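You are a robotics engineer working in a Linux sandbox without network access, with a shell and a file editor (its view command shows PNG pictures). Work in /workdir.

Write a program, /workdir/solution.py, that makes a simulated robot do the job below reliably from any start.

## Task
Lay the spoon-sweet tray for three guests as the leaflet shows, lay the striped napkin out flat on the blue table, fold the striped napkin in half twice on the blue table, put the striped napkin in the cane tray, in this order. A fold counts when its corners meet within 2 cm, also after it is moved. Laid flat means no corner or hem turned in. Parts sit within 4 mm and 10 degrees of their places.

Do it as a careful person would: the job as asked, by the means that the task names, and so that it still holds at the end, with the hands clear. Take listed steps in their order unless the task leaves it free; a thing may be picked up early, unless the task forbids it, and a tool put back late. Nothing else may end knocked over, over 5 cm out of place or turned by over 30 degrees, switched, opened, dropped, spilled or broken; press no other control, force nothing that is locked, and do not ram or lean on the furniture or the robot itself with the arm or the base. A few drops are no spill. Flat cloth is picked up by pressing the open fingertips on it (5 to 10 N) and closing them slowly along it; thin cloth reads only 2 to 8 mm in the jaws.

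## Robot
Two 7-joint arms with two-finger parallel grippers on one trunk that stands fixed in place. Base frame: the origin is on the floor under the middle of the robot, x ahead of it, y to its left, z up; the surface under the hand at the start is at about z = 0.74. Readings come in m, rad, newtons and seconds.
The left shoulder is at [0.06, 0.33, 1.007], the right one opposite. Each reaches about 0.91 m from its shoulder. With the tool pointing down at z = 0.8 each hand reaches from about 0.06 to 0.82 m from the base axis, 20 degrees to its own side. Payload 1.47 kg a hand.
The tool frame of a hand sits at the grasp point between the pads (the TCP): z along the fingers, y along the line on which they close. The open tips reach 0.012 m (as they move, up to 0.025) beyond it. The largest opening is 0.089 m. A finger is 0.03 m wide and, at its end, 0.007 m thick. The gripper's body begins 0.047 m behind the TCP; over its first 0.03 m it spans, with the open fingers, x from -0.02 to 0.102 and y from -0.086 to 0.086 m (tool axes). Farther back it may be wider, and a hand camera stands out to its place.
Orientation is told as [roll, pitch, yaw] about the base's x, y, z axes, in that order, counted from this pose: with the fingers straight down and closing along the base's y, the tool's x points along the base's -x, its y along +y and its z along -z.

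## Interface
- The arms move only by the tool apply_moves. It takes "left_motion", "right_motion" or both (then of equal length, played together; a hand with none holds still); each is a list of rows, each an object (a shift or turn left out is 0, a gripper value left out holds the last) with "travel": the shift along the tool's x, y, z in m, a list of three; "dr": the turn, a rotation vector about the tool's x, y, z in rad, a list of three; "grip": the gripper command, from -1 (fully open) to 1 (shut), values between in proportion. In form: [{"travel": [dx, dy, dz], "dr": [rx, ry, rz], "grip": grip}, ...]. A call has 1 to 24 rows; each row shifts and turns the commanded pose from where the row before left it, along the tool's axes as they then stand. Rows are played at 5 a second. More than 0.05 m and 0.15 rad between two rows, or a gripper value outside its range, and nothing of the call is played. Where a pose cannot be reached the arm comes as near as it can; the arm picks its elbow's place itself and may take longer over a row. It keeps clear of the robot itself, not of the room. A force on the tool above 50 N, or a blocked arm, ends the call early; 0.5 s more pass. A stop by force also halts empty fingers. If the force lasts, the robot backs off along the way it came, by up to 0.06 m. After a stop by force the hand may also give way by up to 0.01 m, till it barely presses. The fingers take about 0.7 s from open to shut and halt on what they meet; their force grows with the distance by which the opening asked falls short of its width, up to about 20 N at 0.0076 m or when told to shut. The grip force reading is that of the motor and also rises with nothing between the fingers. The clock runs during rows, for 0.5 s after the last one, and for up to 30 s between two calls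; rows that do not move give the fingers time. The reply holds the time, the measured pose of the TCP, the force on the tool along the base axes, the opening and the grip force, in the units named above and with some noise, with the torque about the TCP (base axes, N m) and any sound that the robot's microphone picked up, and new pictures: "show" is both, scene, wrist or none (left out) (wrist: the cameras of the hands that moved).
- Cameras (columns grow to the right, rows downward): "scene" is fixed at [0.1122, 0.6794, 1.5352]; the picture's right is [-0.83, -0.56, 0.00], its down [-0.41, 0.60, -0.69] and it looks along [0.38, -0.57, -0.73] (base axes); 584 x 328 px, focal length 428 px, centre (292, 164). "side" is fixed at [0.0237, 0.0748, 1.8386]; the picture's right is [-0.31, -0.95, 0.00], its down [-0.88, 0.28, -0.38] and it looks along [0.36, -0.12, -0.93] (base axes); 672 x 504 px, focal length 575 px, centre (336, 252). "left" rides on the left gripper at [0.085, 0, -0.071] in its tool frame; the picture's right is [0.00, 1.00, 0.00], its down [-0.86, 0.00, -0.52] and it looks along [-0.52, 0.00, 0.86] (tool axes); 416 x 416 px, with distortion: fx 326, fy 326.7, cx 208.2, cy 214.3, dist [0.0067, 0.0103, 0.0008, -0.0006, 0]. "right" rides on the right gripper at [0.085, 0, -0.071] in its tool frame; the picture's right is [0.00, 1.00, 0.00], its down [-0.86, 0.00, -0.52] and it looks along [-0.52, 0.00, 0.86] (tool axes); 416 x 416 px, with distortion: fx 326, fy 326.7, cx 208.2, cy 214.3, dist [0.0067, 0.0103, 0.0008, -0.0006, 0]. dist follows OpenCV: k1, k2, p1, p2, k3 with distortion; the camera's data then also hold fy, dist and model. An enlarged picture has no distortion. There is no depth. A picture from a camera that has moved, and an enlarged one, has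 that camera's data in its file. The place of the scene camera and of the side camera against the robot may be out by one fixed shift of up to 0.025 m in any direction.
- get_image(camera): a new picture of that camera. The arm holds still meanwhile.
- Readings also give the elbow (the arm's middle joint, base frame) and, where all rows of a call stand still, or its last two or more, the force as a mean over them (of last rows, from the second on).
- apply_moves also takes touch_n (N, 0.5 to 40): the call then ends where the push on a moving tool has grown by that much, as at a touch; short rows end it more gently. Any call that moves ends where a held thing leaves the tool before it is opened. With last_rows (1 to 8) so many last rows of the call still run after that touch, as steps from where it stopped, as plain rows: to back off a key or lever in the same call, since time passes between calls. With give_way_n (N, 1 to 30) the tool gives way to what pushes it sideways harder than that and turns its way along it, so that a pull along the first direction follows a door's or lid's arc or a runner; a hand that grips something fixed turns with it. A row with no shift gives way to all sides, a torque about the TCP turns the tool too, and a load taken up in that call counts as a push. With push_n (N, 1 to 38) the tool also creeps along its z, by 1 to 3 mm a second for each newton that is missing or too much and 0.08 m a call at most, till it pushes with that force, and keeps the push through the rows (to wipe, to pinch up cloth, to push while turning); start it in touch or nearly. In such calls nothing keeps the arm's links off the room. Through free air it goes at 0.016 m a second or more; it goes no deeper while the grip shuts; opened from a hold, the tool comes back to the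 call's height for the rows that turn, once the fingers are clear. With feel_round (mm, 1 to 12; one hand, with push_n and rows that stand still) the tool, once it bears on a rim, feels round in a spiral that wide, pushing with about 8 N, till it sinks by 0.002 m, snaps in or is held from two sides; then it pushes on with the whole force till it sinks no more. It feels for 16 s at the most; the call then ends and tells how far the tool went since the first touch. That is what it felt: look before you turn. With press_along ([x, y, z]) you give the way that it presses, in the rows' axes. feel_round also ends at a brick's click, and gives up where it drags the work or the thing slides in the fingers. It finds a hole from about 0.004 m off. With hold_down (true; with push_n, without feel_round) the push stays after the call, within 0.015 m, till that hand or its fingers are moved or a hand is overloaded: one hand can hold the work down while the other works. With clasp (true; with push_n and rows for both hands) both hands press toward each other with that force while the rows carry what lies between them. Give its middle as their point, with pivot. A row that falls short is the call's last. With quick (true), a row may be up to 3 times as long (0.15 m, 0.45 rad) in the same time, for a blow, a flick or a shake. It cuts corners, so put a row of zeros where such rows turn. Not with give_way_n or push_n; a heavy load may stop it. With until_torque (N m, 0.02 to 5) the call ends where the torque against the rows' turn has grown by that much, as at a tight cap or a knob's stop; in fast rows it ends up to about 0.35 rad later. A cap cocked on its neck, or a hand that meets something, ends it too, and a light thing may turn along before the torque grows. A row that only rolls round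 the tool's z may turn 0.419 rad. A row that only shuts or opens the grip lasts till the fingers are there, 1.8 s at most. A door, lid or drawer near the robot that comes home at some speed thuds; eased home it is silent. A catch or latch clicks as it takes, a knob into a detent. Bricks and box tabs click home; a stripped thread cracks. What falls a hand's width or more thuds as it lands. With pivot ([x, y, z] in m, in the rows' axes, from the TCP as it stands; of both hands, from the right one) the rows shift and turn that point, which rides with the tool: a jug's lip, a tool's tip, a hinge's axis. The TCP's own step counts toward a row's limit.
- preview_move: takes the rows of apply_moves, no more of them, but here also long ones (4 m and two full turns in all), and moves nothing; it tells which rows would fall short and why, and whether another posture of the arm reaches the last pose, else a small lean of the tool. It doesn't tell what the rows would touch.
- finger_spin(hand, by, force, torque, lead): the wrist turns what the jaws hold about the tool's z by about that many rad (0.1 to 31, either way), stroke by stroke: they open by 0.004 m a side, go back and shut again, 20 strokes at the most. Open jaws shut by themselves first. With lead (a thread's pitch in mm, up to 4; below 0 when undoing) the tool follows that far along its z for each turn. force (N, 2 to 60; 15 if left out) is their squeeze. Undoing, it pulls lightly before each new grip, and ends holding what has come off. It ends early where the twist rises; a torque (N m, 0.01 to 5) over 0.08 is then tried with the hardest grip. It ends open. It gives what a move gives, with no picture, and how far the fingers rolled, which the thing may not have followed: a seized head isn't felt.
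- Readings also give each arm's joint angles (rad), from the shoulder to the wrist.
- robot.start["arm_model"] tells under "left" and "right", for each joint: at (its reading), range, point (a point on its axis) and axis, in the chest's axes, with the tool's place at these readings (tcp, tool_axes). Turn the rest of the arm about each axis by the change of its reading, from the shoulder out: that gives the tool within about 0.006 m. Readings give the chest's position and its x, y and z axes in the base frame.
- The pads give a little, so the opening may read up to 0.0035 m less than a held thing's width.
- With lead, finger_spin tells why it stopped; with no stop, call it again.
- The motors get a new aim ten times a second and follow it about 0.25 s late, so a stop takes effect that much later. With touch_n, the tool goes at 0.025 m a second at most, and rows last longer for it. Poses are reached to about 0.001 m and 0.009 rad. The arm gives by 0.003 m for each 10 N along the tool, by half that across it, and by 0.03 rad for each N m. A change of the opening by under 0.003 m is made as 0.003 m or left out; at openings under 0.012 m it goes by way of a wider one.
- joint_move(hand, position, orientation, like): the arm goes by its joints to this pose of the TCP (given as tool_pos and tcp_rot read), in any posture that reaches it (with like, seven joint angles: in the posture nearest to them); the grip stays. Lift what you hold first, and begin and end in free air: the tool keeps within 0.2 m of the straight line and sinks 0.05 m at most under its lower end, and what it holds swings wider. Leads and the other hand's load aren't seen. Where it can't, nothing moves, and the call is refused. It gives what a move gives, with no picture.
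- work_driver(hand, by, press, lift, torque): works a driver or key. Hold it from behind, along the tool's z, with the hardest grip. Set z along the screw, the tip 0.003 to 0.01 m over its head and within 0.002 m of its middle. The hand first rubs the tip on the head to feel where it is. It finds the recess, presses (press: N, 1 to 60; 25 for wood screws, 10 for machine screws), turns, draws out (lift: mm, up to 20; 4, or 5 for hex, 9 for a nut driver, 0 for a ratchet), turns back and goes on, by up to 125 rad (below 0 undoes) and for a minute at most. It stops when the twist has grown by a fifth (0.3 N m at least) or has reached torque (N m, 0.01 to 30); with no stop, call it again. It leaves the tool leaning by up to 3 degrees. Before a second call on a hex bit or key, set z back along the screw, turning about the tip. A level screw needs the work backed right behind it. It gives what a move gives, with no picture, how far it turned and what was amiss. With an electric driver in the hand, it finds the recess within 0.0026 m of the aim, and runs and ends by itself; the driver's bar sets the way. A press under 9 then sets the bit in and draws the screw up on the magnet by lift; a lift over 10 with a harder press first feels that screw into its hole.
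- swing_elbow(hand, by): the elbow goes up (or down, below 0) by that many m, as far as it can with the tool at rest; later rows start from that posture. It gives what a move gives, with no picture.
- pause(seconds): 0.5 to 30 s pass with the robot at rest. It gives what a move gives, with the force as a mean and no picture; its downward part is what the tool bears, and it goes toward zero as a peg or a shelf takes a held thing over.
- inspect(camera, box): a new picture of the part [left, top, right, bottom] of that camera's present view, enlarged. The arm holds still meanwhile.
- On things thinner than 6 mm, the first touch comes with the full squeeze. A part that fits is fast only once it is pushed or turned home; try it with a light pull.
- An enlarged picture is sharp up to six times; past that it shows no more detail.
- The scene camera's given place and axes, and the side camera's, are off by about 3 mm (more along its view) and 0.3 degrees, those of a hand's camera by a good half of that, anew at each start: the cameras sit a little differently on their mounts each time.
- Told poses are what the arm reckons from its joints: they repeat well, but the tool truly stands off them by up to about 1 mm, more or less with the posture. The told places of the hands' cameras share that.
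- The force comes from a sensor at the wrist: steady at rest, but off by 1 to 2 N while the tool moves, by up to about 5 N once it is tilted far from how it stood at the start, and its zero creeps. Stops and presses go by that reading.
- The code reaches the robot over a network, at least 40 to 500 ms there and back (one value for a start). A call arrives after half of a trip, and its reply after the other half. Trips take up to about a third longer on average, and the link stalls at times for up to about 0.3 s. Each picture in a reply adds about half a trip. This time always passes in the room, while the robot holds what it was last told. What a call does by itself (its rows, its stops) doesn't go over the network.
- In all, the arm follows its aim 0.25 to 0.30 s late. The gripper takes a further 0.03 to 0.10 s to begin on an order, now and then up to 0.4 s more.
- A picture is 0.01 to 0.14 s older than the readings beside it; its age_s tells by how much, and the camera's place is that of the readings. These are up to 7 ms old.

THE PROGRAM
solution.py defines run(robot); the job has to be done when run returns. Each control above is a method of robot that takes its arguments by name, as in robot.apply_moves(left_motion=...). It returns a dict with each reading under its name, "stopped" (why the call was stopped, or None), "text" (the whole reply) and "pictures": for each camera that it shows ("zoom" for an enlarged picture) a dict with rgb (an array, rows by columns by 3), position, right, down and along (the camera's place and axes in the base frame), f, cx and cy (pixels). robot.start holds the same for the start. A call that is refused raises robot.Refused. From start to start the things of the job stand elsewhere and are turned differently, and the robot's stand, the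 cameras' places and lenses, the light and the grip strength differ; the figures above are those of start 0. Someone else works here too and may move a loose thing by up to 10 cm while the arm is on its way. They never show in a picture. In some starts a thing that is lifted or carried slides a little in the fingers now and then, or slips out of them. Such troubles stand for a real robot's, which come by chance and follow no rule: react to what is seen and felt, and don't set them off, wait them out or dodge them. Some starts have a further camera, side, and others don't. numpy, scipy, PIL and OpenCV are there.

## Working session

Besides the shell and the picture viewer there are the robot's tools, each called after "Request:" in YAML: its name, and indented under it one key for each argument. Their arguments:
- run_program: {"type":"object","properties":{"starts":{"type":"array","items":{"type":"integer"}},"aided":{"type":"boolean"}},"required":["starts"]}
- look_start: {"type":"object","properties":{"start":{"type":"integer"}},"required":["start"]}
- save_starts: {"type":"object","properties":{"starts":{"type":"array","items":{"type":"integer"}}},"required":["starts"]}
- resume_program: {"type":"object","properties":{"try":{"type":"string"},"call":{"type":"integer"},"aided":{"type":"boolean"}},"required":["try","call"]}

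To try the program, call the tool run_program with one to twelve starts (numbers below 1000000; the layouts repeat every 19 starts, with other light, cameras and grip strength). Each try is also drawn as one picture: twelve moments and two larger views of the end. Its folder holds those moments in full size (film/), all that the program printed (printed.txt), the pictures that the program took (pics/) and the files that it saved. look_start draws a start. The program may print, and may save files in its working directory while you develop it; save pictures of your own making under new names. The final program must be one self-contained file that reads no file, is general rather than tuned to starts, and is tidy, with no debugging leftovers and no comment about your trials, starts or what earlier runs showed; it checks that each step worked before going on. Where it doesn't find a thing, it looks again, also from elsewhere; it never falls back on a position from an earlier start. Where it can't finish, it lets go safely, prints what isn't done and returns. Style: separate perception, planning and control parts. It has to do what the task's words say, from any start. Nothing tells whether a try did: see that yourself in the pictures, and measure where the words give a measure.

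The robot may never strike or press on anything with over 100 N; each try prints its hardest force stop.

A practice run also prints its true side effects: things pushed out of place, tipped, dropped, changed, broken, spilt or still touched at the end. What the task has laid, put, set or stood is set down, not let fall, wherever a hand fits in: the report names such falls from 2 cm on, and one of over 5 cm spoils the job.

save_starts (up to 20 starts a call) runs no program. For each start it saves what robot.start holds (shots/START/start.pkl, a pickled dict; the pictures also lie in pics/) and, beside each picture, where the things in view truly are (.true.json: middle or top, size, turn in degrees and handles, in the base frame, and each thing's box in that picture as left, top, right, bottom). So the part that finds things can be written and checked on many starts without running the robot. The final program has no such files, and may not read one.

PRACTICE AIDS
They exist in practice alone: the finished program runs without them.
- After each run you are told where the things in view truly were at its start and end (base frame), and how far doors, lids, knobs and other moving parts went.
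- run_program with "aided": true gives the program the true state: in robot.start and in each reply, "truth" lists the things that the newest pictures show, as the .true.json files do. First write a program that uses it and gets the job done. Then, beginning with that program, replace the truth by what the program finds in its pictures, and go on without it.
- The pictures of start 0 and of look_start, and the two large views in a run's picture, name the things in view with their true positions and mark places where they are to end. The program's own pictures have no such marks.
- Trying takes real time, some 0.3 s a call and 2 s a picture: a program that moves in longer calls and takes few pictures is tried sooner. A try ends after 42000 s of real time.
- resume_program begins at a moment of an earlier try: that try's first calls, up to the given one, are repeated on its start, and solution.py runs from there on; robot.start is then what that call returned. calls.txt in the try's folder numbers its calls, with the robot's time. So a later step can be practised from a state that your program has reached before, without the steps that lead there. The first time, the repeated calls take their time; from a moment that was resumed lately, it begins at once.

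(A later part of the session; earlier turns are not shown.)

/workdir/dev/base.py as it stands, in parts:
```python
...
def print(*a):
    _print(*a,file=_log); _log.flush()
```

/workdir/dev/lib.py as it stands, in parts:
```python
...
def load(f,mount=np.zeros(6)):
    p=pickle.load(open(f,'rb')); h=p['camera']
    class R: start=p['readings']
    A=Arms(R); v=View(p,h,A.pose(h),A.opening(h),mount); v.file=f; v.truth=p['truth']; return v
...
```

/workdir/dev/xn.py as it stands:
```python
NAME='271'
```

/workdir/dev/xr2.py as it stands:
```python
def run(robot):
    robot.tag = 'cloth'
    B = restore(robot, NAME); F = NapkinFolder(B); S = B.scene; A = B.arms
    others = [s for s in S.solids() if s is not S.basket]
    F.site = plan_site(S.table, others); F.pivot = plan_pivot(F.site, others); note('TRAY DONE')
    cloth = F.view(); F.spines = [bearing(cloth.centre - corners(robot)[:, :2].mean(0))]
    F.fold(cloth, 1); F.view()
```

```bash
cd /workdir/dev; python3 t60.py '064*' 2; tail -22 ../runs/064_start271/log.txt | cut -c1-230
```

```text
271 l2.4 r3.2 slot
   0  -63 -141  -1|  -69 -139  -3|  -68  136  -1|  -66  134  -1| 
   H  -58  -19 128|  -64  -27 117|  -67   18 121|  -62    9 125| E45
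   K  -57  -22 128|  -62  -30 118|  -69   12 120|  -63    6 125| E43
   R  -68 -126  -1|  -70 -120  -5|  -72 -113  -1|  -62 -123  -1| E14 #51
  #36 t449/594 work_jaws<pinch_up<crease L P(0.4345 -0.1780 h0.0264 y4.70 l0.01,-0.06) F[0.6,-0.6,8.4] w0.0044 g4
PINCH l4.4 0.0146 Style(opening=0.044, push=8, cover=1.0, inset=0.008, turn=0.0)
  #37 t450/600 crease<fold<_fold L P(0.4327 -0.1668 h0.0617 y4.69 l-0.02,-0.40) F[1.2,-0.3,-0.2] w0.0024 g28
  #38 t454/610 travel<crease<fold R P(0.4308 -0.2910 h0.1254 y1.55 l0.00,0.12) F[-0.3,-0.4,0.5] w0.0640 g0
  #39 t456/616 crease<fold<_fold R P(0.4307 -0.2912 h0.0514 y1.55 l0.00,0.12) F[-0.1,-0.4,0.7] w0.0640 g0
  #40 t464/642 set_opening<crease<fold R P(0.4303 -0.2910 h0.0504 y1.55 l0.00,0.12) F[-0.3,-0.3,0.5] w0.0032 g19
PINCH l2.4 r3.2 0.0146 Style(opening=0.044, push=8, cover=1.0, inset=0.008, turn=0.0) CLAMP right
LANDING slot
  #41 t469/664 trace<_tr<fold L P(0.1468 -0.0191 h0.1955 y4.71 l-0.50,-0.06) F[1.0,0.4,-0.7] w0.0024 g28 R P(0.1469 -0.1406 h0.1947 y1.57 l-0.50,0.05) F[0.9,1.9,0.2] w0.0032 g19
  #42 pic right _truth<_tr<fold [[0.153,-0.147,0.792],[0.144,-0.142,0.788],[0.116,-0.138,0.785],[0.108,-0.144,0.796]] 0.07
STAGE H 42 {'tips': [[0.1348, -0.0204, 0.9136], [0.1349, -0.1393, 0.9128]], 'C': [[0.153, -0.147, 0.792], [0.144, -0.142, 0.788], [0.116, -0.138, 0.785], [0.108, -0.144, 0.796]], 'w': [0.0024, 0.0032]}
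  #43 t475/687 trace<_tr<fold L P(0.2800 -0.1488 h0.1961 y4.71 l-0.25,-0.06) F[0.8,0.3,-0.2] w0.0024 g28 R P(0.2799 -0.2708 h0.1954 y1.58 l-0.25,0.07) F[0.3,0.6,0.3] w0.0032 g20
  #44 pic right _truth<_tr<fold [[0.286,-0.279,0.792],[0.28,-0.273,0.787],[0.252,-0.267,0.784],[0.244,-0.272,0.794]] 0.07
STAGE K 44 {'tips': [[0.2737, -0.1503, 0.912], [0.2737, -0.2692, 0.9112]], 'C': [[0.286, -0.279, 0.792], [0.28, -0.273, 0.787], [0.252, -0.267, 0.784], [0.244, -0.272, 0.794]], 'w': [0.0024, 0.0032]}
  #45 t479/702 trace<_tr<fold L P(0.4579 -0.1484 h0.0309 y4.72 l-0.49,-0.06) F[1.0,0.4,0.1] w0.0024 g28 R P(0.4581 -0.2716 h0.0307 y1.56 l-0.50,0.06) F[0.6,1.4,1.9] w0.0032 g20
  #46 t485/717 set_opening<release<fold L P(0.4581 -0.1483 h0.0307 y4.72 l-0.49,-0.06) F[1.0,0.5,-0.4] w0.0152 g0 R P(0.4578 -0.2714 h0.0298 y1.56 l-0.50,0.06) F[0.7,1.9,0.2] w0.0148 g0
  #47 t487/719 release<fold<_fold L P(0.4819 -0.1455 h0.1331 y4.72 l-0.49,-0.06) F[1.0,0.6,-0.3] w0.0152 g0 R P(0.4819 -0.2740 h0.1341 y1.56 l-0.50,0.06) F[0.8,2.0,0.1] w0.0148 g0
  #48 t489/720 set_opening<release<fold L P(0.4818 -0.1464 h0.1335 y4.71 l-0.49,-0.06) F[1.0,0.4,-0.3] w0.0404 g0 R P(0.4817 -0.2739 h0.1340 y1.56 l-0.50,0.06) F[0.7,1.8,0.2] w0.0400 g0
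  #49 t494/723 travel<park<take_turn L P(0.2488 0.6210 h0.3587 y4.10 l-0.00,-0.00) F[0.6,-0.1,0.0] w0.0404 g0
  #50 t500/725 travel<view R P(0.3852 -0.2137 h0.3616 y3.49 l0.32,0.12) F[-0.9,-1.6,0.3] w0.0884 g0
  #51 pic right look<view [[0.333,-0.282,0.741],[0.323,-0.272,0.741],[0.32,-0.278,0.741],[0.326,-0.28,0.745]] 0.27
SNAP view 51 share 0.27 box [142 145] d 4 T 0.27 [14, 7, 7, 8, 14, 9] z [1 1 1 5]
```

```bash
cd /workdir/runs; for s in 264 271 275 279; do echo == $s; grep -B1 "^TRACE short" 063_start$s/log.txt | grep -v "^TRACE\|^--" | cut -c1-330 | sed 's/F\[[^]]*\] w[0-9.]* g[0-9]*//g' | head -7; done; grep -h "SITE" 063_start{264,271,275,276,279}/log.txt
```

```text
== 264
  #95 t253/550 trace<_tr<spread L P(0.2133 -0.2607 h0.2623 y2.12 l-0.01,0.00)  R P(0.3052 -0.4371 h0.2636 y2.12 l-0.00,-0.00)  left hand out of reach, approa.. row 12 (row 12: the arm would meet the other arm; short by 0.003 m and 0.0 rad)
  #435 t1254/2470 trace<_tr<spread L P(0.2299 -0.2314 h0.2574 y2.06 l-0.00,0.00)  R P(0.3297 -0.4372 h0.2603 y2.06 l-0.01,-0.00)  left hand out of reach, approa.. row 11 (row 11: the arm would meet the other arm; short by 0.006 m and 0.0 rad)
  #436 t1256/2473 trace<_tr<spread L P(0.2294 -0.2334 h0.2615 y2.06 l-0.00,-0.00)  R P(0.3306 -0.4363 h0.2613 y2.07 l0.00,0.00)  left hand out of reach, approa..n: row 2 (row 2: the arm would meet the other arm; short by 0.006 m and 0.0 rad)
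  #437 t1257/2476 trace<_tr<spread L P(0.2293 -0.2336 h0.2611 y2.06 l0.00,0.00)  R P(0.3137 -0.4491 h0.2665 y2.08 l-0.00,-0.01)  left hand out of reach, approa.. row 1 (row 1: the arm would meet the other arm; short by 0.028 m and 0.017 rad)
  #439 t1262/2488 trace<_tr<spread L P(0.2084 -0.2368 h0.2644 y2.07 l0.00,0.00)  R P(0.3172 -0.4568 h0.2664 y2.08 l-0.00,-0.01)  left hand out of reach, approa..n: row 1 (row 1: the arm would meet the other arm; short by 0.009 m and 0.0 rad)
  #455 t1307/2552 trace<_tr<spread L P(0.2127 -0.2248 h0.2619 y2.07 l-0.01,0.00)  R P(0.3220 -0.4645 h0.2636 y2.07 l-0.01,-0.00)  left hand out of reach, approa.. row 12 (row 12: the arm would meet the other arm; short by 0.019 m and 0.0 rad)
  #456 t1308/2555 trace<_tr<spread L P(0.2126 -0.2248 h0.2619 y2.07 l-0.01,0.00)  R P(0.3222 -0.4650 h0.2658 y2.07 l0.00,0.00)  left hand out of reach, approa..n: row 1 (row 1: the arm would meet the other arm; short by 0.019 m and 0.0 rad)
== 271
  #106 t236/518 trace<_tr<spread L P(0.2126 -0.2230 h0.2611 y2.07 l-0.01,0.01)  R P(0.3244 -0.4540 h0.2642 y2.07 l-0.01,0.00)  left hand out of reach, approa.. row 13 (row 13: the arm would meet the other arm; short by 0.014 m and 0.0 rad)
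  #107 t237/520 trace<_tr<spread L P(0.2129 -0.2230 h0.2612 y2.07 l-0.01,0.01)  R P(0.3244 -0.4538 h0.2665 y2.07 l-0.01,0.00)  left hand out of reach, approa.. row 1 (row 1: the arm would meet the other arm; short by 0.013 m and 0.017 rad)
  #109 t240/526 trace<_tr<spread L P(0.2103 -0.2231 h0.2616 y2.07 l-0.01,0.01)  R P(0.3248 -0.4539 h0.2660 y2.07 l0.00,0.00)  left hand out of reach, approa.. row 1 (row 1: the arm would meet the other arm; short by 0.011 m and 0.017 rad)
== 275
  #101 t216/502 trace<_tr<spread L P(0.2580 -0.2359 h0.2462 y2.07 l-0.01,0.01)  R P(0.3705 -0.4495 h0.2566 y2.08 l-0.01,-0.00)  left hand out of reach, approa.. row 10 (row 10: the arm would meet the other arm; short by 0.013 m and 0.0 rad)
  #102 t217/504 trace<_tr<spread L P(0.2555 -0.2373 h0.2506 y2.08 l-0.01,0.01)  R P(0.3709 -0.4507 h0.2573 y2.08 l-0.01,-0.00)  left hand out of reach, approa.. row 1 (row 1: the arm would meet the other arm; short by 0.009 m and 0.017 rad)
  #103 t218/506 trace<_tr<spread L P(0.2514 -0.2391 h0.2522 y2.08 l-0.01,0.01)  R P(0.3583 -0.4575 h0.2611 y2.10 l0.01,0.00)  left hand out of reach, approa.. row 1 (row 1: the arm would meet the other arm; short by 0.018 m and 0.017 rad)
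  #105 t223/521 trace<_tr<spread L P(0.2380 -0.2404 h0.2571 y2.10 l-0.01,0.01)  R P(0.3511 -0.4734 h0.2667 y2.12 l-0.00,0.00)  left hand out of reach, approa.. row 1 (row 1: the arm would meet the other arm; short by 0.027 m and 0.017 rad)
  #171 t381/746 trace<_tr<spread L P(0.2208 -0.2504 h0.2620 y2.12 l-0.00,-0.00)  R P(0.3471 -0.4685 h0.2646 y2.11 l-0.01,0.00)  left hand out of reach, approa.. row 12 (row 12: the arm would meet the other arm; short by 0.005 m and 0.0 rad)
  #172 t382/749 trace<_tr<spread L P(0.2196 -0.2511 h0.2632 y2.12 l-0.00,-0.00)  R P(0.3485 -0.4691 h0.2657 y2.12 l-0.00,-0.01)  left hand out of reach, approa..n: row 1 (row 1: the arm would meet the other arm; short by 0.005 m and 0.0 rad)
== 279
  #57 t119/243 trace<_tr<spread R P(0.3037 -0.1814 h0.0476 y2.47 l-0.00,-0.00)  right hand out of reach, appro..w 2 (row 2: the arm would meet the robot's body; short by 0.024 m and 0.105 rad)
  #95 t208/499 trace<_tr<spread L P(0.2445 -0.2334 h0.2402 y2.02 l-0.01,0.01)  R P(0.3528 -0.4616 h0.2440 y2.03 l-0.01,0.01)  left hand out of reach, approa..n: row 9 (row 9: the arm would meet the other arm; short by 0.004 m and 0.0 rad)
  #96 t210/503 trace<_tr<spread L P(0.2465 -0.2327 h0.2416 y2.02 l-0.00,-0.01)  R P(0.3529 -0.4612 h0.2457 y2.02 l-0.00,-0.00)  left hand out of reach, approa..n: row 2 (row 2: the arm would meet the other arm; short by 0.007 m and 0.0 rad)
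  #97 t210/506 trace<_tr<spread L P(0.2426 -0.2335 h0.2450 y2.02 l0.00,-0.01)  R P(0.3389 -0.4652 h0.2583 y2.03 l-0.00,-0.01)  left hand out of reach, approa.. row 1 (row 1: the arm would meet the other arm; short by 0.024 m and 0.017 rad)
  #98 t211/508 trace<_tr<spread L P(0.2357 -0.2357 h0.2479 y2.03 l-0.00,0.00)  R P(0.3226 -0.4698 h0.2613 y2.05 l0.01,0.00)  left hand out of reach, approa.. row 1 (row 1: the arm would meet the other arm; short by 0.024 m and 0.017 rad)
  #100 t219/528 trace<_tr<spread L P(0.2060 -0.2389 h0.2569 y2.04 l0.00,-0.01)  R P(0.3094 -0.4789 h0.2658 y2.07 l-0.00,-0.00)  left hand out of reach, approa.. row 1 (row 1: the arm would meet the other arm; short by 0.026 m and 0.017 rad)
  #204 t473/953 trace<_tr<spread L P(0.2106 -0.2397 h0.2593 y2.04 l-0.01,0.00)  R P(0.3063 -0.4770 h0.2641 y2.05 l-0.01,0.00)  left hand out of reach, approa.. row 12 (row 12: the arm would meet the other arm; short by 0.029 m and 0.0 rad)
SITE [ 0.444 -0.248] 0.5
SITE [ 0.448 -0.24 ] 0.5
SITE [ 0.428 -0.272] 0.55
SITE [ 0.448 -0.24 ] 0.5
SITE [ 0.408 -0.304] 0.5
```

```bash
cd /workdir/dev; cat > t61.py <<'EOF'
# when did a named thing move? t61.py run name
import sys,glob,pickle,numpy as np
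last=None
for f in sorted(glob.glob('/workdir/runs/%s/c*.pkl'%sys.argv[1]),key=lambda f:int(f.split('/c')[-1][:-4])):
    p=pickle.load(open(f,'rb'))
    for t in p['truth'] or []:
        if t['name']==sys.argv[2]:
            m=np.array(t.get('middle',t.get('top')))
            if last is not None and np.linalg.norm(m-last[0])>0.002: print(last[1],'->',f.split('/')[-1],last[0],m,p['chain'])
            last=m,f.split('/')[-1]
EOF
python3 t61.py 063_start272 'serving tray'; python3 t61.py 063_start279 'serving tray';  python3 t61.py 063_start268 'sweet dish' | grep "0.39" | awk 'NR<4'
```

```text
Traceback (most recent call last):
  File "/workdir/dev/t61.py", line 9, in <module>
    if last is not None and np.linalg.norm(m-last[0])>0.002: print(last[1],'->',f.split('/')[-1],last[0],m,p['chain'])
                                           ~^~~~~~~~
TypeError: unsupported operand type(s) for -: 'NoneType' and 'NoneType'
Traceback (most recent call last):
  File "/workdir/dev/t61.py", line 9, in <module>
    if last is not None and np.linalg.norm(m-last[0])>0.002: print(last[1],'->',f.split('/')[-1],last[0],m,p['chain'])
                                           ~^~~~~~~~
TypeError: unsupported operand type(s) for -: 'NoneType' and 'NoneType'
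Traceback (most recent call last):
  File "/workdir/dev/t61.py", line 9, in <module>
    if last is not None and np.linalg.norm(m-last[0])>0.002: print(last[1],'->',f.split('/')[-1],last[0],m,p['chain'])
                                           ~^~~~~~~~
TypeError: unsupported operand type(s) for -: 'NoneType' and 'NoneType'
```

```bash
cd /workdir/dev; python3 - <<'EOF'
import pickle
p=pickle.load(open('/workdir/runs/063_start272/c051.pkl','rb')); print([t for t in p['truth']][:2])
EOF
sed -i "s/m=np.array(t.get('middle',t.get('top')))/m=np.array([v for k,v in t.items() if k.startswith(('middle','top'))][0])/" t61.py; python3 t61.py 063_start272 'serving tray'; python3 t61.py 063_start279 'serving tray'
```

```text
[{'name': 'serving tray', 'centre': [0.587, 0.133, 0.761], 'size': [0.29, 0.15, 0.042], 'yaw': 97.0, 'tilt': 0, 'foot_top_z': [0.74, 0.782]}, {'name': 'guest glass', 'centre': [0.51, 0.386, 0.778], 'size': [0.048, 0.046, 0.075], 'yaw': 24.0, 'tilt': 0, 'foot_top_z': [0.74, 0.815]}]Traceback (most recent call last):
  File "/workdir/dev/t61.py", line 8, in <module>
    m=np.array([v for k,v in t.items() if k.startswith(('middle','top'))][0])
               ~~~~~~~~~~~~~~~~~~~~~~~~~~~~~~~~~~~~~~~~~~~~~~~~~~~~~~~~~~^^^
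IndexError: list index out of range
Traceback (most recent call last):
  File "/workdir/dev/t61.py", line 8, in <module>
    m=np.array([v for k,v in t.items() if k.startswith(('middle','top'))][0])
               ~~~~~~~~~~~~~~~~~~~~~~~~~~~~~~~~~~~~~~~~~~~~~~~~~~~~~~~~~~^^^
IndexError: list index out of range
```

```bash
cd /workdir/dev; sed -i "s/m=np.array(\[v for.*/m=np.array(t['centre'])/" t61.py; python3 t61.py 063_start272 'serving tray'; echo; python3 t61.py 063_start279 'serving tray'
```

```text
c133.pkl -> c148.pkl [0.587 0.133 0.761] [0.604 0.139 0.761] ['look', 'view', '_timed_view']

c090.pkl -> c108.pkl [0.46  0.054 0.761] [0.463 0.065 0.761] ['look', 'view', '_timed_view']
```

```bash
cd /workdir/runs; awk '/#129 /,/#148 /' 063_start272/log.txt | cut -c1-250; echo; awk '/#87 /,/#108 /' 063_start279/log.txt | cut -c1-200 | grep -v EDGE | head -24
```

```text
  #129 pic right look<view<_timed_view [[0.674,-0.334,0.747],[0.474,-0.275,0.741],[0.519,-0.021,0.744],[0.483,-0.217,0.755]] 0.48
SNAP view 129 share 0.50 box [184 353] d 12 T 0.48 [209, 258, 200, 224, 349, 60] z [ 7  1  4 15]
EDGE Tip(0.520 -0.020 t1.5 l0.83) Tip(0.475 -0.278 t1.3 l0.39) 1.9782 0.0063 best 1.9782
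  #130 t341/733 travel<come_over<pinch_up R P(0.4984 -0.2806 h0.1295 y1.40 l0.00,-0.01) F[-0.2,0.3,0.2] w0.0384 g0
  #131 t347/737 travel<come_over<pinch_up L P(0.5274 -0.0033 h0.1581 y1.51 l-0.00,0.00) F[-0.3,-0.5,0.0] w0.0384 g0
  #132 t349/738 travel<come_over<pinch_up L P(0.5383 -0.0307 h0.1289 y1.40 l-0.00,0.00) F[-0.2,-0.2,0.0] w0.0384 g0
  #133 pic right look<come_over<pinch_up [[0.674,-0.334,0.747],[0.474,-0.275,0.741],[0.519,-0.021,0.744],[0.483,-0.217,0.755]] 0.48
  #134 t352/740 come_over<pinch_up<spread L P(0.5411 -0.0318 h0.0415 y1.39 l0.00,-0.00) F[-0.2,-0.5,0.1] w0.0384 g0 R P(0.4974 -0.2794 h0.0418 y1.40 l-0.00,0.00) F[-0.7,0.0,-0.1] w0.0384 g0
  #135 t354/745 touch_down<work_jaws<pinch_up L P(0.5410 -0.0322 h0.0259 y1.39 l0.00,-0.00) F[-0.1,-0.3,0.7] w0.0384 g0 touch
  #136 t356/750 touch_down<work_jaws<pinch_up R P(0.4977 -0.2793 h0.0252 y1.40 l-0.00,0.00) F[0.1,0.0,1.2] w0.0384 g0 touch
  #137 t359/762 work_jaws<pinch_up<spread L P(0.5589 -0.0378 h0.0260 y1.39 l0.01,-0.01) F[-3.5,-0.1,5.9] w0.0024 g23 R P(0.5167 -0.2819 h0.0255 y1.40 l0.00,0.00) F[-1.8,0.6,6.1] w0.0020 g24
PINCH l2.4 r2.0 0.0063 Style(opening=0.038, push=6, cover=0.55, inset=0.0, turn=0.0)
  #138 t363/781 trace<_tr<spread L P(0.6703 -0.0190 h0.2624 y1.96 l0.17,-0.10) F[-0.6,-0.3,-0.3] w0.0020 g23 R P(0.7662 -0.2560 h0.2611 y1.96 l0.20,0.02) F[-0.1,0.3,0.1] w0.0020 g23
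  #139 t365/791 stretch<spread<flatten L P(0.6660 -0.0133 h0.2643 y1.96 l0.17,-0.10) F[0.0,-1.5,-0.5] w0.0020 g24 R P(0.7665 -0.2602 h0.2634 y1.96 l0.26,0.03) F[-0.6,1.4,0.1] w0.0020 g23 touch
SPAN 0.251 0.2646 1.4535
  #140 t369/808 trace<_tr<spread L P(0.3937 -0.1371 h0.0278 y1.97 l0.00,-0.00) F[0.2,-1.0,0.6] w0.0020 g23 R P(0.4963 -0.3765 h0.0264 y1.97 l0.01,-0.00) F[-0.2,0.1,0.6] w0.0020 g22
  #141 t370/815 touch_down<work_jaws<undo_pinches L P(0.3943 -0.1369 h0.0265 y1.97 l0.00,-0.00) F[-0.2,-0.3,1.3] w0.0020 g24 touch
  #142 t372/821 touch_down<work_jaws<undo_pinches R P(0.4954 -0.3767 h0.0259 y1.97 l0.00,0.00) F[-0.4,0.0,0.8] w0.0020 g23 touch
  #143 t374/828 work_jaws<undo_pinches<spread L P(0.3688 -0.1479 h0.0258 y1.97 l0.01,-0.00) F[-0.3,-0.3,0.1] w0.0540 g0 R P(0.4712 -0.3871 h0.0254 y1.97 l0.01,0.00) F[-0.1,0.1,0.1] w0.0545 g0
  #144 t375/831 rise<undo_pinches<spread L P(0.3691 -0.1481 h0.0960 y1.97 l0.01,-0.00) F[-0.4,-0.4,0.0] w0.0540 g0 R P(0.4708 -0.3868 h0.0952 y1.97 l0.01,-0.00) F[-0.4,0.0,0.5] w0.0545 g0
  #145 t381/834 travel<park<take_turn L P(0.2525 0.6206 h0.3591 y4.10 l-0.00,0.00) F[-0.1,-0.6,0.0] w0.0540 g0
  #146 t383/835 unwind<park<take_turn L P(0.2526 0.6205 h0.3588 y4.10 l-0.01,0.00) F[-0.1,-0.3,0.0] w0.0540 g0
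UNWIND left [-0.792, -0.436, -0.145, 2.079, -0.066, 1.497, 0.037]
  #147 t388/838 travel<view<_timed_view R P(0.5182 -0.2216 h0.3625 y3.37 l0.34,0.08) F[0.1,0.2,0.0] w0.0884 g0
  #148 pic right look<view<_timed_view [[0.694,-0.288,0.753],[0.449,-0.4,0.741],[0.356,-0.141,0.741],[0.552,-0.072,0.74]] 0.89

  #87 pic right look<view<_timed_view [[0.346,-0.496,0.745],[0.478,-0.428,0.745],[0.38,-0.175,0.741],[0.292,-0.266,0.741]] 0.6
SNAP view 87 share 0.64 box [203 271] d 17 T 0.6 [148, 271, 127, 236, 323, 247] z [5 5 1 1]
  #88 t192/472 travel<come_over<pinch_up R P(0.4573 -0.4278 h0.1304 y1.95 l-0.00,0.00) F[0.3,0.7,0.5] w0.0384 g0
  #89 t198/475 travel<come_over<pinch_up L P(0.3635 -0.1935 h0.1326 y1.95 l0.00,-0.00) F[-0.2,0.0,0.0] w0.0384 g0
  #90 pic right look<come_over<pinch_up [[0.346,-0.496,0.745],[0.478,-0.428,0.745],[0.38,-0.175,0.741],[0.292,-0.266,0.741]] 0.6
  #91 t200/477 come_over<pinch_up<spread L P(0.3625 -0.1928 h0.0423 y1.94 l-0.00,-0.00) F[-0.4,-0.1,0.3] w0.0384 g0 R P(0.4572 -0.4270 h0.0418 y1.94 l-0.00,0.00) F[-0.1,0.1,0.1] w0.0384 g0
  #92 t201/480 touch_down<work_jaws<pinch_up L P(0.3622 -0.1939 h0.0257 y1.94 l-0.00,-0.00) F[-0.1,0.0,0.7] w0.0384 g0 touch
  #93 t203/484 touch_down<work_jaws<pinch_up R P(0.4578 -0.4268 h0.0256 y1.94 l-0.00,0.00) F[-0.2,0.2,0.7] w0.0384 g0 touch
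  #94 t206/491 work_jaws<pinch_up<spread L P(0.3459 -0.2019 h0.0258 y1.94 l0.00,-0.01) F[1.0,0.5,5.6] w0.0019 g27 R P(0.4408 -0.4342 h0.0260 y1.94 l0.00,-0.00) F[1.5,0.7,5.3] w0.0019 g28
PINCH l1.9 r1.9 -0.0012 Style(opening=0.038, push=6, cover=0.55, inset=0.0, turn=0.0)
  #95 t208/499 trace<_tr<spread L P(0.2445 -0.2334 h0.2402 y2.02 l-0.01,0.01) F[-0.5,0.4,-0.2] w0.0019 g28 R P(0.3528 -0.4616 h0.2440 y2.03 l-0.01,0.01) F[-0.2,0.4,-0.1] w0.0019 g28 left hand out of r
TRACE short
  #96 t210/503 trace<_tr<spread L P(0.2465 -0.2327 h0.2416 y2.02 l-0.00,-0.01) F[-0.5,0.4,-0.1] w0.0019 g28 R P(0.3529 -0.4612 h0.2457 y2.02 l-0.00,-0.00) F[0.2,0.3,-0.1] w0.0019 g28 left hand out of 
TRACE short
  #97 t210/506 trace<_tr<spread L P(0.2426 -0.2335 h0.2450 y2.02 l0.00,-0.01) F[0.0,0.0,0.1] w0.0019 g28 R P(0.3389 -0.4652 h0.2583 y2.03 l-0.00,-0.01) F[0.1,0.2,0.3] w0.0019 g28 left hand out of reac
TRACE short
  #98 t211/508 trace<_tr<spread L P(0.2357 -0.2357 h0.2479 y2.03 l-0.00,0.00) F[-0.3,0.0,-0.4] w0.0019 g28 R P(0.3226 -0.4698 h0.2613 y2.05 l0.01,0.00) F[0.2,0.2,-0.2] w0.0019 g28 left hand out of rea
TRACE short
  #99 t218/526 stretch<spread<flatten L P(0.2085 -0.2391 h0.2558 y2.04 l-0.00,-0.01) F[0.3,-1.4,0.1] w0.0019 g28 R P(0.3136 -0.4829 h0.2661 y2.07 l-0.00,-0.00) F[-0.5,1.4,-0.1] w0.0019 g28 touch
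SPAN 0.2528 0.2655 1.4468
  #100 t219/528 trace<_tr<spread L P(0.2060 -0.2389 h0.2569 y2.04 l0.00,-0.01) F[-0.6,0.0,0.1] w0.0019 g28 R P(0.3094 -0.4789 h0.2658 y2.07 l-0.00,-0.00) F[-0.2,0.2,-0.2] w0.0019 g28 left hand out of 
TRACE short
  #101 t222/539 trace<_tr<spread L P(0.4146 -0.1229 h0.0304 y2.06 l-0.00,0.00) F[0.1,-0.7,-0.1] w0.0019 g28 R P(0.5410 -0.3528 h0.0313 y2.07 l0.01,0.00) F[0.1,0.1,0.3] w0.0019 g28
  #102 t223/543 touch_down<work_jaws<undo_pinches L P(0.4147 -0.1234 h0.0263 y2.06 l-0.00,0.00) F[-0.3,-0.2,1.0] w0.0019 g27 touch
```

```bash
cd /workdir/dev; cat p2_perception.py
```

```text
# ======================================================================================
# Perception
# ======================================================================================

BRIGHTNESS = np.array([1.0, 1.0, 1.0]) / 3
WARMTH = np.array([1.0, 0.0, -1.0])
TABLE_TINT = np.array([-0.27, 0.0, 0.03])


class View:
    """A hand camera's picture in log colours, with the table's colour as zero.
    `tint` stands in for that colour where the picture shows too little of the table."""

    def __init__(self, picture, hand, tool, opening, mount, tint=TABLE_TINT):
        self.picture, self.hand, self.tool = picture, hand, tool
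        self.remount(mount)
        rgb = np.log(picture["rgb"].astype(np.float32) + 8)
        self.clear = np.ones(rgb.shape[:2], np.uint8)
        for side in (-1, 1):
            self.hide(tool.p + finger_corners(opening, side) @ tool.R.T)
        teal = rgb[..., 1] - rgb[..., 0]
        blue = (teal > 0.08) & (rgb[..., 2] - rgb[..., 0] > -0.08) & (self.clear > 0)
        if blue.sum() > 2000:
            table = np.median(rgb[blue & (teal > np.percentile(teal[blue], 75) - 0.08)], 0)
        else:
            table = np.median(rgb[..., 1]) + tint
        self.colour, self.tint = (rgb - table).astype(np.float32), table - table[1]

    def remount(self, mount):
        """Corrects the told camera place by a shift and a turn in the camera's own axes."""
        told = np.array([self.picture[axis] for axis in ("right", "down", "along")]).T
        self.eye = np.array(self.picture["position"]) + told @ mount[:3]
        self.axes = told @ rotation(mount[3:])

    def project(self, points):
        """Pixel columns and rows of points; far outside the picture for points behind the camera."""
        p = self.picture
        local = (np.asarray(points, float) - self.eye) @ self.axes
        depth = np.maximum(local[..., 2], 1e-3)
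        x, y = local[..., 0] / depth, local[..., 1] / depth
        k1, k2, p1, p2, _ = p.get("dist", np.zeros(5))
        r2 = np.minimum(x * x + y * y, 1.5)
        gain = 1 + k1 * r2 + k2 * r2 * r2
        x, y = x * gain + 2 * p1 * x * y + p2 * (r2 + 2 * x * x), y * gain + p1 * (r2 + 2 * y * y) + 2 * p2 * x * y
        uv = np.stack([p["cx"] + p["f"] * x, p["cy"] + p.get("fy", p["f"]) * y], -1) - 0.5
        return np.where(local[..., 2:] > 1e-3, np.clip(uv, -5000, 5000), -5000)

    def hide(self, corners):
        """Marks the part of the picture that a body with these corners covers."""
        corners = corners[(corners - self.eye) @ self.axes[:, 2] > 0.01]
        if len(corners) > 2:
            cv2.fillConvexPoly(self.clear, cv2.convexHull(self.project(corners).round().astype(np.int32)), 0)

    def without(self, things):
        """The same view with all that these things cover hidden."""
        view = copy.copy(self)
        view.clear = self.clear.copy()
        for thing in things:
            view.hide(thing.corners(0.002))
        return view

    def sees(self, points):
        """The share of these points that is in sight."""
        return self.sample(np.reshape(points, (1, -1, 3)))[1].mean()

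    def sample(self, points):
        """Colours at a two-dimensional array of points, and where they are in sight."""
        uv = self.project(points).astype(np.float32)
        colour = cv2.remap(self.colour, uv, None, cv2.INTER_LINEAR, borderMode=cv2.BORDER_REPLICATE)
        return colour, cv2.remap(self.clear, uv, None, cv2.INTER_NEAREST) > 0


def finger_corners(opening, side):
    tip = tip_length(opening)
    return np.array([[x, side * (opening / 2 + y), tip - z] for x in (-0.017, 0.017)
                     for y, z in ((-0.001, -0.002), (0.009, -0.002), (-0.001, 0.045), (0.03, 0.045))])


@dataclass
class Edge:
    """A level edge of a thing, in the thing's frame. `contrast` weighs the colours so that they rise outward.
    An edge that tops a `wall` is sharp only where that wall faces away from the camera."""
    points: np.ndarray
    normals: np.ndarray
    contrast: np.ndarray
    height: float
    wall: bool = False


def rings(circles, contrast, height, count=32):
    normals = heading(np.arange(count) * 2 * np.pi / count).T
    return Edge(np.vstack([np.array([x, y]) + r * normals for x, y, r in circles]),
                np.tile(normals, (len(circles), 1)), np.array(contrast), height)


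def frames(centres, half, contrast, height, spacing, wall=False):
    points, normals = [], []
    for centre, axis, side in itertools.product(centres, (0, 1), (-1, 1)):
        normal = side * np.eye(2)[axis]
        count = max(2, round(2 * half[1 - axis] / spacing))
        for along in np.linspace(-1, 1, count + 2)[1:-1] * half[1 - axis]:
            points.append(np.array(centre) + normal * half[axis] + np.eye(2)[1 - axis] * along)
            normals.append(normal)
    return Edge(np.array(points), np.array(normals), np.array(contrast), height, wall)


@dataclass
class Kind:
    """What one kind of thing looks like, and the room it takes: a box with rounded corners."""
    name: str
    half: tuple
    radius: float
    height: float
    warmth: tuple = (0.0, 0.0)
    least_match: float = 0.5
    period: float = 0.0
    edges: list = field(default_factory=list)


@dataclass(eq=False)
class Thing:
    kind: Kind
    xy: np.ndarray
    yaw: float = 0.0
    lift: float = 0.0
    score: float = 0.0

    def outward(self, points):
        """Points of the thing's frame in the base frame."""
        return self.xy + np.asarray(points) @ turn2(self.yaw).T

    def inward(self, points):
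        return (np.asarray(points)[..., :2] - self.xy) @ turn2(self.yaw)

    def gap(self, points):
        """Level distance of points from the thing; below zero inside it."""
        over = np.abs(self.inward(points)) - self.kind.half
        return np.linalg.norm(np.maximum(over, 0), axis=-1) + np.minimum(over.max(-1), 0) - self.kind.radius

    def corners(self, margin=0.0):
        around = heading(np.arange(0.5, 12) * np.pi / 6).T
        outline = self.outward(np.sign(around) * self.kind.half + around * (self.kind.radius + margin))
        return np.vstack([lifted(outline, self.lift + h) for h in (0.0, self.kind.height + margin)])


CORK_TOP, POCKET_FLOOR, RACK_TOP = 0.016, 0.008, 0.042
POCKETS = {"jar": [(0.1, 0.0359)],
           "glass": [(x, 0.0359) for x in (0.025, -0.04, -0.105)],
           "dish": [(x, -0.0341) for x in (0.025, -0.04, -0.105)]}
POCKET_RADIUS = {"jar": 0.0258, "glass": 0.0211, "dish": 0.0191}
SLOTS = [(-0.024, 0.0), (0.0, 0.0), (0.024, 0.0)]
RACK_AT = np.array([0.0991, -0.0357])
LIGHTER, COOLER = np.array([0.5, 0.5, 0.0]), np.array([-0.7, 0.0, 0.7])

TRAY = Kind("serving tray", (0.145, 0.075), 0.0, 0.022, (0.5, 3.0), 0.3, 2 * np.pi,
            [rings([(*xy, POCKET_RADIUS[name]) for name in POCKETS for xy in POCKETS[name]], LIGHTER, CORK_TOP, count=20),
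             frames([(0, 0)], (0.1446, 0.0747), (-0.4, 0.0, 1.0), 0.0208, 0.008, wall=True),
             frames([RACK_AT], (0.0357, 0.0107), (0.0, -1.0, 0.15), RACK_TOP - 0.0004, 0.004),
             frames(RACK_AT + SLOTS, (0.0051, 0.0025), LIGHTER, RACK_TOP, 0.003)])
JAR = Kind("jar", (0, 0), 0.0245, 0.068, (0.7, 3.0), 0.3, 0.0, [rings([(0, 0, 0.0225)], (-0.9, 0.0, 0.1), 0.0675)])
GLASS = Kind("glass", (0, 0), 0.024, 0.075, (-0.25, 0.4), 0.2, 0.0,
             [rings([(0, 0, 0.0218)], -LIGHTER, 0.075), rings([(0, 0, 0.0239)], LIGHTER, 0.075)])
DISH = Kind("dish", (0, 0), 0.029, 0.032, (0.22, 0.95), 0.4, 0.0, [rings([(0, 0, 0.0263)], (-0.9, -0.3, 0.5), 0.0313)])
BLOCK = Kind("fork block", (0.042, 0.022), 0.0, 0.034, (0.6, 3.0), 0.35, np.pi,
             [frames([(0, 0)], (0.042, 0.022), COOLER, 0.0074, 0.003)])
BASKET = Kind("cane tray", (0.095, 0.095), 0.0, 0.022, (0.35, 3.0), 0.5, np.pi / 2,
              [frames([(0, 0)], (0.095, 0.095), COOLER, 0.022, 0.008, wall=True)])
LEAFLET = Kind("leaflet", (0.1, 0.21), 0.0, 0.0, (0.25, 3.0), 0.25, 2 * np.pi,
               [Edge(np.array([(-0.1, y) for y in np.linspace(-0.205, 0.205, 60)]), np.tile((-1.0, 0.0), (60, 1)),
                     np.array([-0.2, -0.4, -0.4]), 0.002)])
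RACK = Kind("rack", (0.036, 0.0105), 0.0, RACK_TOP, period=np.pi,
            edges=[frames([(0, 0)], (0.0357, 0.0107), (0.0, -1.0, 0.15), RACK_TOP - 0.0004, 0.004),
                   frames(SLOTS, (0.0051, 0.0025), LIGHTER, RACK_TOP, 0.003)])
POCKET = {name: Kind("pocket", (0, 0), radius, CORK_TOP, edges=[rings([(0, 0, radius)], LIGHTER, CORK_TOP)])
          for name, radius in POCKET_RADIUS.items()}
FORK = Kind("fork", (0.0, 0.004), 0.0055, 0.104)
FORK_FOOT_IN_BLOCK, FORK_FOOT_IN_RACK, TINES_REACH = 0.008, 0.016, 0.0036
PART_COUNTS = ((JAR, 1), (DISH, 3), (GLASS, 3))


class Grid:
    """Square cells over a part of the table; rows run along x."""

    def __init__(self, low, high, cell):
        self.low, self.cell = np.array(low, float), cell
        self.shape = tuple(np.ceil((np.array(high) - low) / cell).astype(int))
        self.xy = self.low + np.moveaxis(np.indices(self.shape), 0, -1) * cell

    @staticmethod
    def around(xy, reach, cell):
        return Grid(np.array(xy) - reach, np.array(xy) + reach, cell)

    def read(self, layer, points):
        index = np.clip(np.round((np.asarray(points)[..., :2] - self.low) / self.cell).astype(int), 0, np.array(self.shape) - 1)
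        return layer[index[..., 0], index[..., 1]]


def edge_field(views, grid, edge):
    """The direction of an edge's colour step at each cell, as the mean over the views that see the cell."""
    total, count = np.zeros(grid.shape + (2,), np.float32), np.zeros(grid.shape, np.float32)
    for view in views:
        colour, seen = view.sample(lifted(grid.xy, edge.height))
        shade = (colour @ edge.contrast).astype(np.float32)
        step = np.stack([cv2.Sobel(shade, -1, 0, 1), cv2.Sobel(shade, -1, 1, 0)], -1) / 4
        seen = cv2.erode(seen.astype(np.uint8), None)
        total += step * (seen / np.sqrt((step ** 2).sum(-1) + 0.12 ** 2))[..., None]
        count += seen
    return total / np.maximum(count, 1)[..., None]


def colour_field(views, grid, height, test):
    """At each cell, the share of the views seeing it in which its colour passes a test."""
    total, count = np.zeros(grid.shape, np.float32), np.zeros(grid.shape, np.float32)
    for view in views:
        colour, seen = view.sample(lifted(grid.xy, height))
        total += seen * test(colour)
        count += seen
    return total / np.maximum(count, 1)


def gather(layer, offsets, weights, cell):
    """At each cell, the weighted mean of a layer at these offsets from it."""
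    cells = np.round(offsets / cell).astype(int)
    middle = np.abs(cells).max()
    kernel = np.zeros((2 * middle + 1,) * 2, np.float32)
    np.add.at(kernel, tuple(cells.T + middle), weights / len(cells))
    return cv2.filter2D(layer, -1, kernel, borderType=cv2.BORDER_CONSTANT)


def find(views, kind, grid, table, count=1, yaws=None, taken=()):
    """The places on the table, best first, where a kind's edges and colour match and no `taken` thing stands."""
    edges = kind.edges[:2]
    if yaws is None:
        yaws = np.arange(0, max(kind.period, 1e-6), 1.5 * grid.cell / (np.hypot(*kind.half) + kind.radius))
    fields = [edge_field(views, grid, edge) for edge in edges]
    top = colour_field(views, grid, kind.height, lambda c: (c @ WARMTH > kind.warmth[0]) & (c @ WARMTH < kind.warmth[1]))
    spots = np.mgrid[-1:1:7j, -1:1:7j].reshape(2, -1).T * (0.7 * np.array(kind.half) + 0.55 * kind.radius)
    best, best_yaw = np.zeros(grid.shape), np.zeros(grid.shape)
    for yaw in yaws:
        turn = turn2(yaw)
        score = sum(gather(steps[..., axis], edge.points @ turn.T, edge.normals @ turn[axis], grid.cell)
                    for edge, steps in zip(edges, fields) for axis in (0, 1)) / len(edges)
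        score *= gather(top, spots @ turn.T, 1.0, grid.cell)
        best_yaw[score > best] = yaw
        best = np.maximum(best, score)
    if table:
        best[table.gap(grid.xy) > 0.005] = 0
    found = []
    while len(found) < count:
        for thing in (*taken, *found[-1:]):
            best[thing.gap(grid.xy) < 0.7 * (min(kind.half) + kind.radius)] = 0
        cell = np.unravel_index(best.argmax(), grid.shape)
        if best[cell] < kind.least_match:
            break
        found.append(fit(views, Thing(kind, grid.xy[cell], best_yaw[cell])))
        found[-1].match = best[cell]
    return found


def sight_edges(view, thing, reach):
    """Looks for the thing's edges within reach of where they should be.
    Gives the model's points, normals and heights, the rays on which they were found, and how many are in sight."""
    offsets = np.linspace(-reach, reach, 33)
    pixel = dist(view.eye, lifted(thing.xy, thing.lift + thing.kind.height)) / view.picture["f"]
    blur = max(0.6 * pixel / (offsets[1] - offsets[0]), 0.7)
    columns, in_sight = [], 0
    for edge in thing.kind.edges:
        points, normals = thing.outward(edge.points), edge.normals @ turn2(thing.yaw).T
        line = lifted(points[:, None] + offsets[:, None] * normals[:, None], thing.lift + edge.height)
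        colour, seen = view.sample(line)
        seen = seen.all(1) & ~(edge.wall & (((view.eye[:2] - points) * normals).sum(1) > 0))
        step = ndimage.gaussian_filter1d(colour @ edge.contrast, blur, axis=1, order=1, mode="nearest")
        peak, rows = step.argmax(1), np.arange(len(points))
        good = seen & (peak > 0) & (peak < len(offsets) - 1) & (step[rows, peak] * blur > 0.015)
        rays = (line[rows, peak] - view.eye) @ view.axes
        columns.append([a[good] for a in (edge.points, edge.normals, np.full(len(points), edge.height), rays)])
        in_sight += seen.sum()
    return [np.concatenate(parts) for parts in zip(*columns)], in_sight


def misfit(view, sighting, thing):
    """How far the sighted edges lie outside the thing's, in pixels."""
    points, normals, heights, rays = sighting
    rays = rays @ view.axes.T
    rays = rays * ((TABLE_Z + thing.lift + heights - view.eye[2]) / rays[:, 2])[:, None]
    off = ((thing.inward(view.eye + rays) - points) * normals).sum(1)
    return off * view.picture["f"] / np.linalg.norm(rays, axis=1)


FREE, UNTURNED = (20, 20, 2), (300, 300, 1000)
MOUNT_TRUST = (400, 400, 400, 200, 200, 200)


def fit(views, guess, reaches=(0.006, 0.003, 0.002), trust=FREE, mount=None):
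    """Moves a thing onto its edges in the views; its score is the share of the edge points in sight that agree.
    `trust` weighs the guess's x, y and yaw. With `mount`, the camera's correction is fitted too, in place."""
    def placed(x):
        return Thing(guess.kind, guess.xy + x[:2], guess.yaw + x[2] * (guess.kind.period > 0), guess.lift)

    def residuals(x):
        if mount is not None:
            mount[:] = x[3:]
            for view in views:
                view.remount(mount)
        return np.concatenate([misfit(view, s, placed(x)) for view, (s, _) in zip(views, sightings)] + [x * prior])

    x = np.concatenate([np.zeros(3), [] if mount is None else mount])
    prior = np.array(trust + MOUNT_TRUST)[:len(x)]
    for reach in reaches:
        sightings = [sight_edges(view, placed(x), reach) for view in views]
        x = optimize.least_squares(residuals, x, loss="cauchy", f_scale=max(0.6, 200 * reach), x_scale=1 / prior).x
    thing = placed(x)
    agreeing = (np.abs(residuals(x)[:-len(x)]) < 1.5).sum()
    thing.score = agreeing / max(sum(n for _, n in sightings), min(40, 0.4 * sum(len(e.points) for e in guess.kind.edges)))
    return thing


def fork_foot(view, foot):
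    """Where the foot of a held fork is in the tool's frame, from the streak that its tines make against the table.
    None if there is no such streak, or anything else behind it."""
    grid = Grid((-0.012, -0.008), (0.014, 0.008), 0.0002)
    colour, _ = view.sample(view.tool.p + np.dstack([grid.xy, np.full(grid.shape, foot[2])]) @ view.tool.R.T)
    odd = ndimage.gaussian_filter(np.linalg.norm(colour - np.median(colour, 1, keepdims=True), axis=-1), 1.5)
    ridge, behind = odd[:, 20:-20].max(1), max(odd[:, :12].max(), odd[:, -12:].max(), odd[-10:].max())
    if behind > 0.17 or ridge[:10].max() < behind + 0.03:
        return None
    faint = np.flatnonzero(ridge > max(behind + 0.02, 0.08))[-1]
    end = np.flatnonzero(ridge > 0.5 * ridge[max(faint - 15, 0):faint + 1].max())[-1]
    return np.array([grid.xy[end, 0, 0] - TINES_REACH, grid.xy[0, odd[max(end - 15, 0):end + 1].sum(0).argmax(), 1], foot[2]])


def box_round(points):
    """The smallest rectangle round points of the table."""
    centre, size, angle = cv2.minAreaRect(points.astype(np.float32))
    return Thing(Kind("box", np.array(size) / 2, 0.0, 0.0), np.array(centre), np.radians(angle))


def is_table(colour):
    return (np.abs(colour @ WARMTH) < 0.22) & (np.abs(colour @ [-0.5, 1.0, -0.5]) < 0.12)


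def find_table(views, grid):
    """The table top, as the box around the largest patch of its colour."""
    blue = ndimage.binary_opening(colour_field(views, grid, 0.0, is_table) > 0.7, iterations=3)
    labels, _ = ndimage.label(blue)
    return box_round(grid.xy[labels == np.argmax(np.bincount(labels[blue]))])


class Scene:
    """What is known about the things on the table."""
    AREA, BACK = ((0.12, -0.74), (1.0, 0.82)), ((0.55, -0.45), (1.2, 0.6))

    def __init__(self):
        self.table = self.tray = self.block = self.basket = self.leaflet = self.napkin = None
        self.loose, self.seated = [], []
        self.forks_in_block, self.forks_in_rack = list(SLOTS), []

    def seat(self, kind, place):
        return Thing(kind, self.tray.outward(place), self.tray.yaw, POCKET_FLOOR)

    def rack(self):
        return Thing(RACK, self.tray.outward(RACK_AT), self.tray.yaw)

    def block_fork(self, slot):
        return Thing(FORK, self.block.outward(slot), self.block.yaw, FORK_FOOT_IN_BLOCK)

    def rack_fork(self, slot):
        return Thing(FORK, self.tray.outward(RACK_AT + slot), self.tray.yaw, FORK_FOOT_IN_RACK)

    def standing(self):
        """The things that stand on the table itself."""
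        return [thing for thing in (self.tray, self.basket, self.leaflet, self.block, *self.loose) if thing]

    def upright(self):
        """The parts that can hide something of the tray or the fork block."""
        return (self.loose + [self.seat(*seat) for seat in self.seated]
                + [self.block_fork(slot) for slot in self.forks_in_block if self.block]
                + [self.rack_fork(slot) for slot in self.forks_in_rack])

    def solids(self):
        """All that a hand has to keep clear of."""
        solids = self.upright() + [thing for thing in (self.tray, self.block, self.basket) if thing]
        if self.tray:
            solids.append(self.rack())
        if self.leaflet:
            solids += [Thing(Kind("leaflet", (0.1 - 0.015 * step, 0.215), 0.0, 0.046 * (step + 1)),
                             self.leaflet.outward((0.015 * step, 0)), self.leaflet.yaw) for step in range(6)]
        return solids

    def survey(self, views):
        """Finds all things anew in views from high up. Tells whether nothing is missing."""
        def best(kind, cell, count=1, yaws=None):
            return find(views, kind, Grid(*self.AREA, cell), self.table, count, yaws, self.standing())

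        self.table = find_table(views, Grid(*self.AREA, 0.004))
        known, self.loose = (self.tray, self.basket, self.leaflet, self.block), []
        self.tray = self.block = self.basket = self.leaflet = None
        near = None if known[0] is None else known[0].yaw + np.arange(-1, 1, 0.03)
        self.tray = (best(TRAY, 0.003, yaws=near) or known[:1])[0]
        self.basket = (best(BASKET, 0.003) or known[1:2])[0]
        self.leaflet = (find(views, LEAFLET, Grid(*self.BACK, 0.004), None, 1, np.arange(-0.8, 0.8, 0.025), self.standing())
                        or known[2:3])[0]
        near = None if known[3] is None else known[3].yaw + np.arange(-1.5, 1.5, 0.06)
        self.block = (best(BLOCK, 0.002, yaws=near) or known[3:])[0]
        for kind, count in PART_COUNTS:
            self.loose += best(kind, 0.0015, count - sum(seat[0] is kind for seat in self.seated))
        cloth = Cloth(views, Grid(*self.AREA, 0.002), self)
        self.napkin = cloth.centre if cloth.found else self.napkin
        return all((self.tray, self.basket, self.block, cloth.found)) and len(self.loose) + len(self.seated) == 7

    def refresh(self, view, thing, held=(), least_shift=0.0):
        """Brings a thing up to date from a close view, also if it was moved. Tells whether it was found.
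        From a view that is too poor for fine work, shifts under `least_shift` are not believed."""
        views = [view.without([other for other in (*self.upright(), *held) if other is not thing])]
        found = fit(views, thing, (0.009, 0.004, 0.002))
        if found.score < 0.7:
            yaws = thing.yaw + np.arange(-0.8, 0.8, 0.03) if thing.kind.period else None
            grid = Grid.around(thing.xy, 0.15 + np.hypot(*thing.kind.half), 0.003 if thing.kind.half[0] > 0.05 else 0.0015)
            others = [other for other in self.standing() if other is not thing]
            found = max([found, *find(views, thing.kind, grid, self.table, 1, yaws, others)], key=lambda t: t.score)
        note('   refresh', thing.kind.name, found.xy, found.xy - thing.xy, found.yaw - thing.yaw, found.score)
        thing.score = found.score
        if found.score >= 0.5 and dist(found.xy, thing.xy) >= least_shift:
            thing.xy, thing.yaw = found.xy, found.yaw
        return found.score >= 0.5

    def align_tray(self, view, landmark, held):
        """Shifts the tray by what a view shows of one of its pockets or its rack. Tells whether that was seen."""
        found = fit([view.without([*self.upright(), held])], landmark, (0.006, 0.003, 0.0015), UNTURNED)
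        note('   align', (found.xy - landmark.xy) * 1000, found.score)
        if found.score >= 0.65:
            self.tray.xy = self.tray.xy + found.xy - landmark.xy
        return found.score >= 0.65
```

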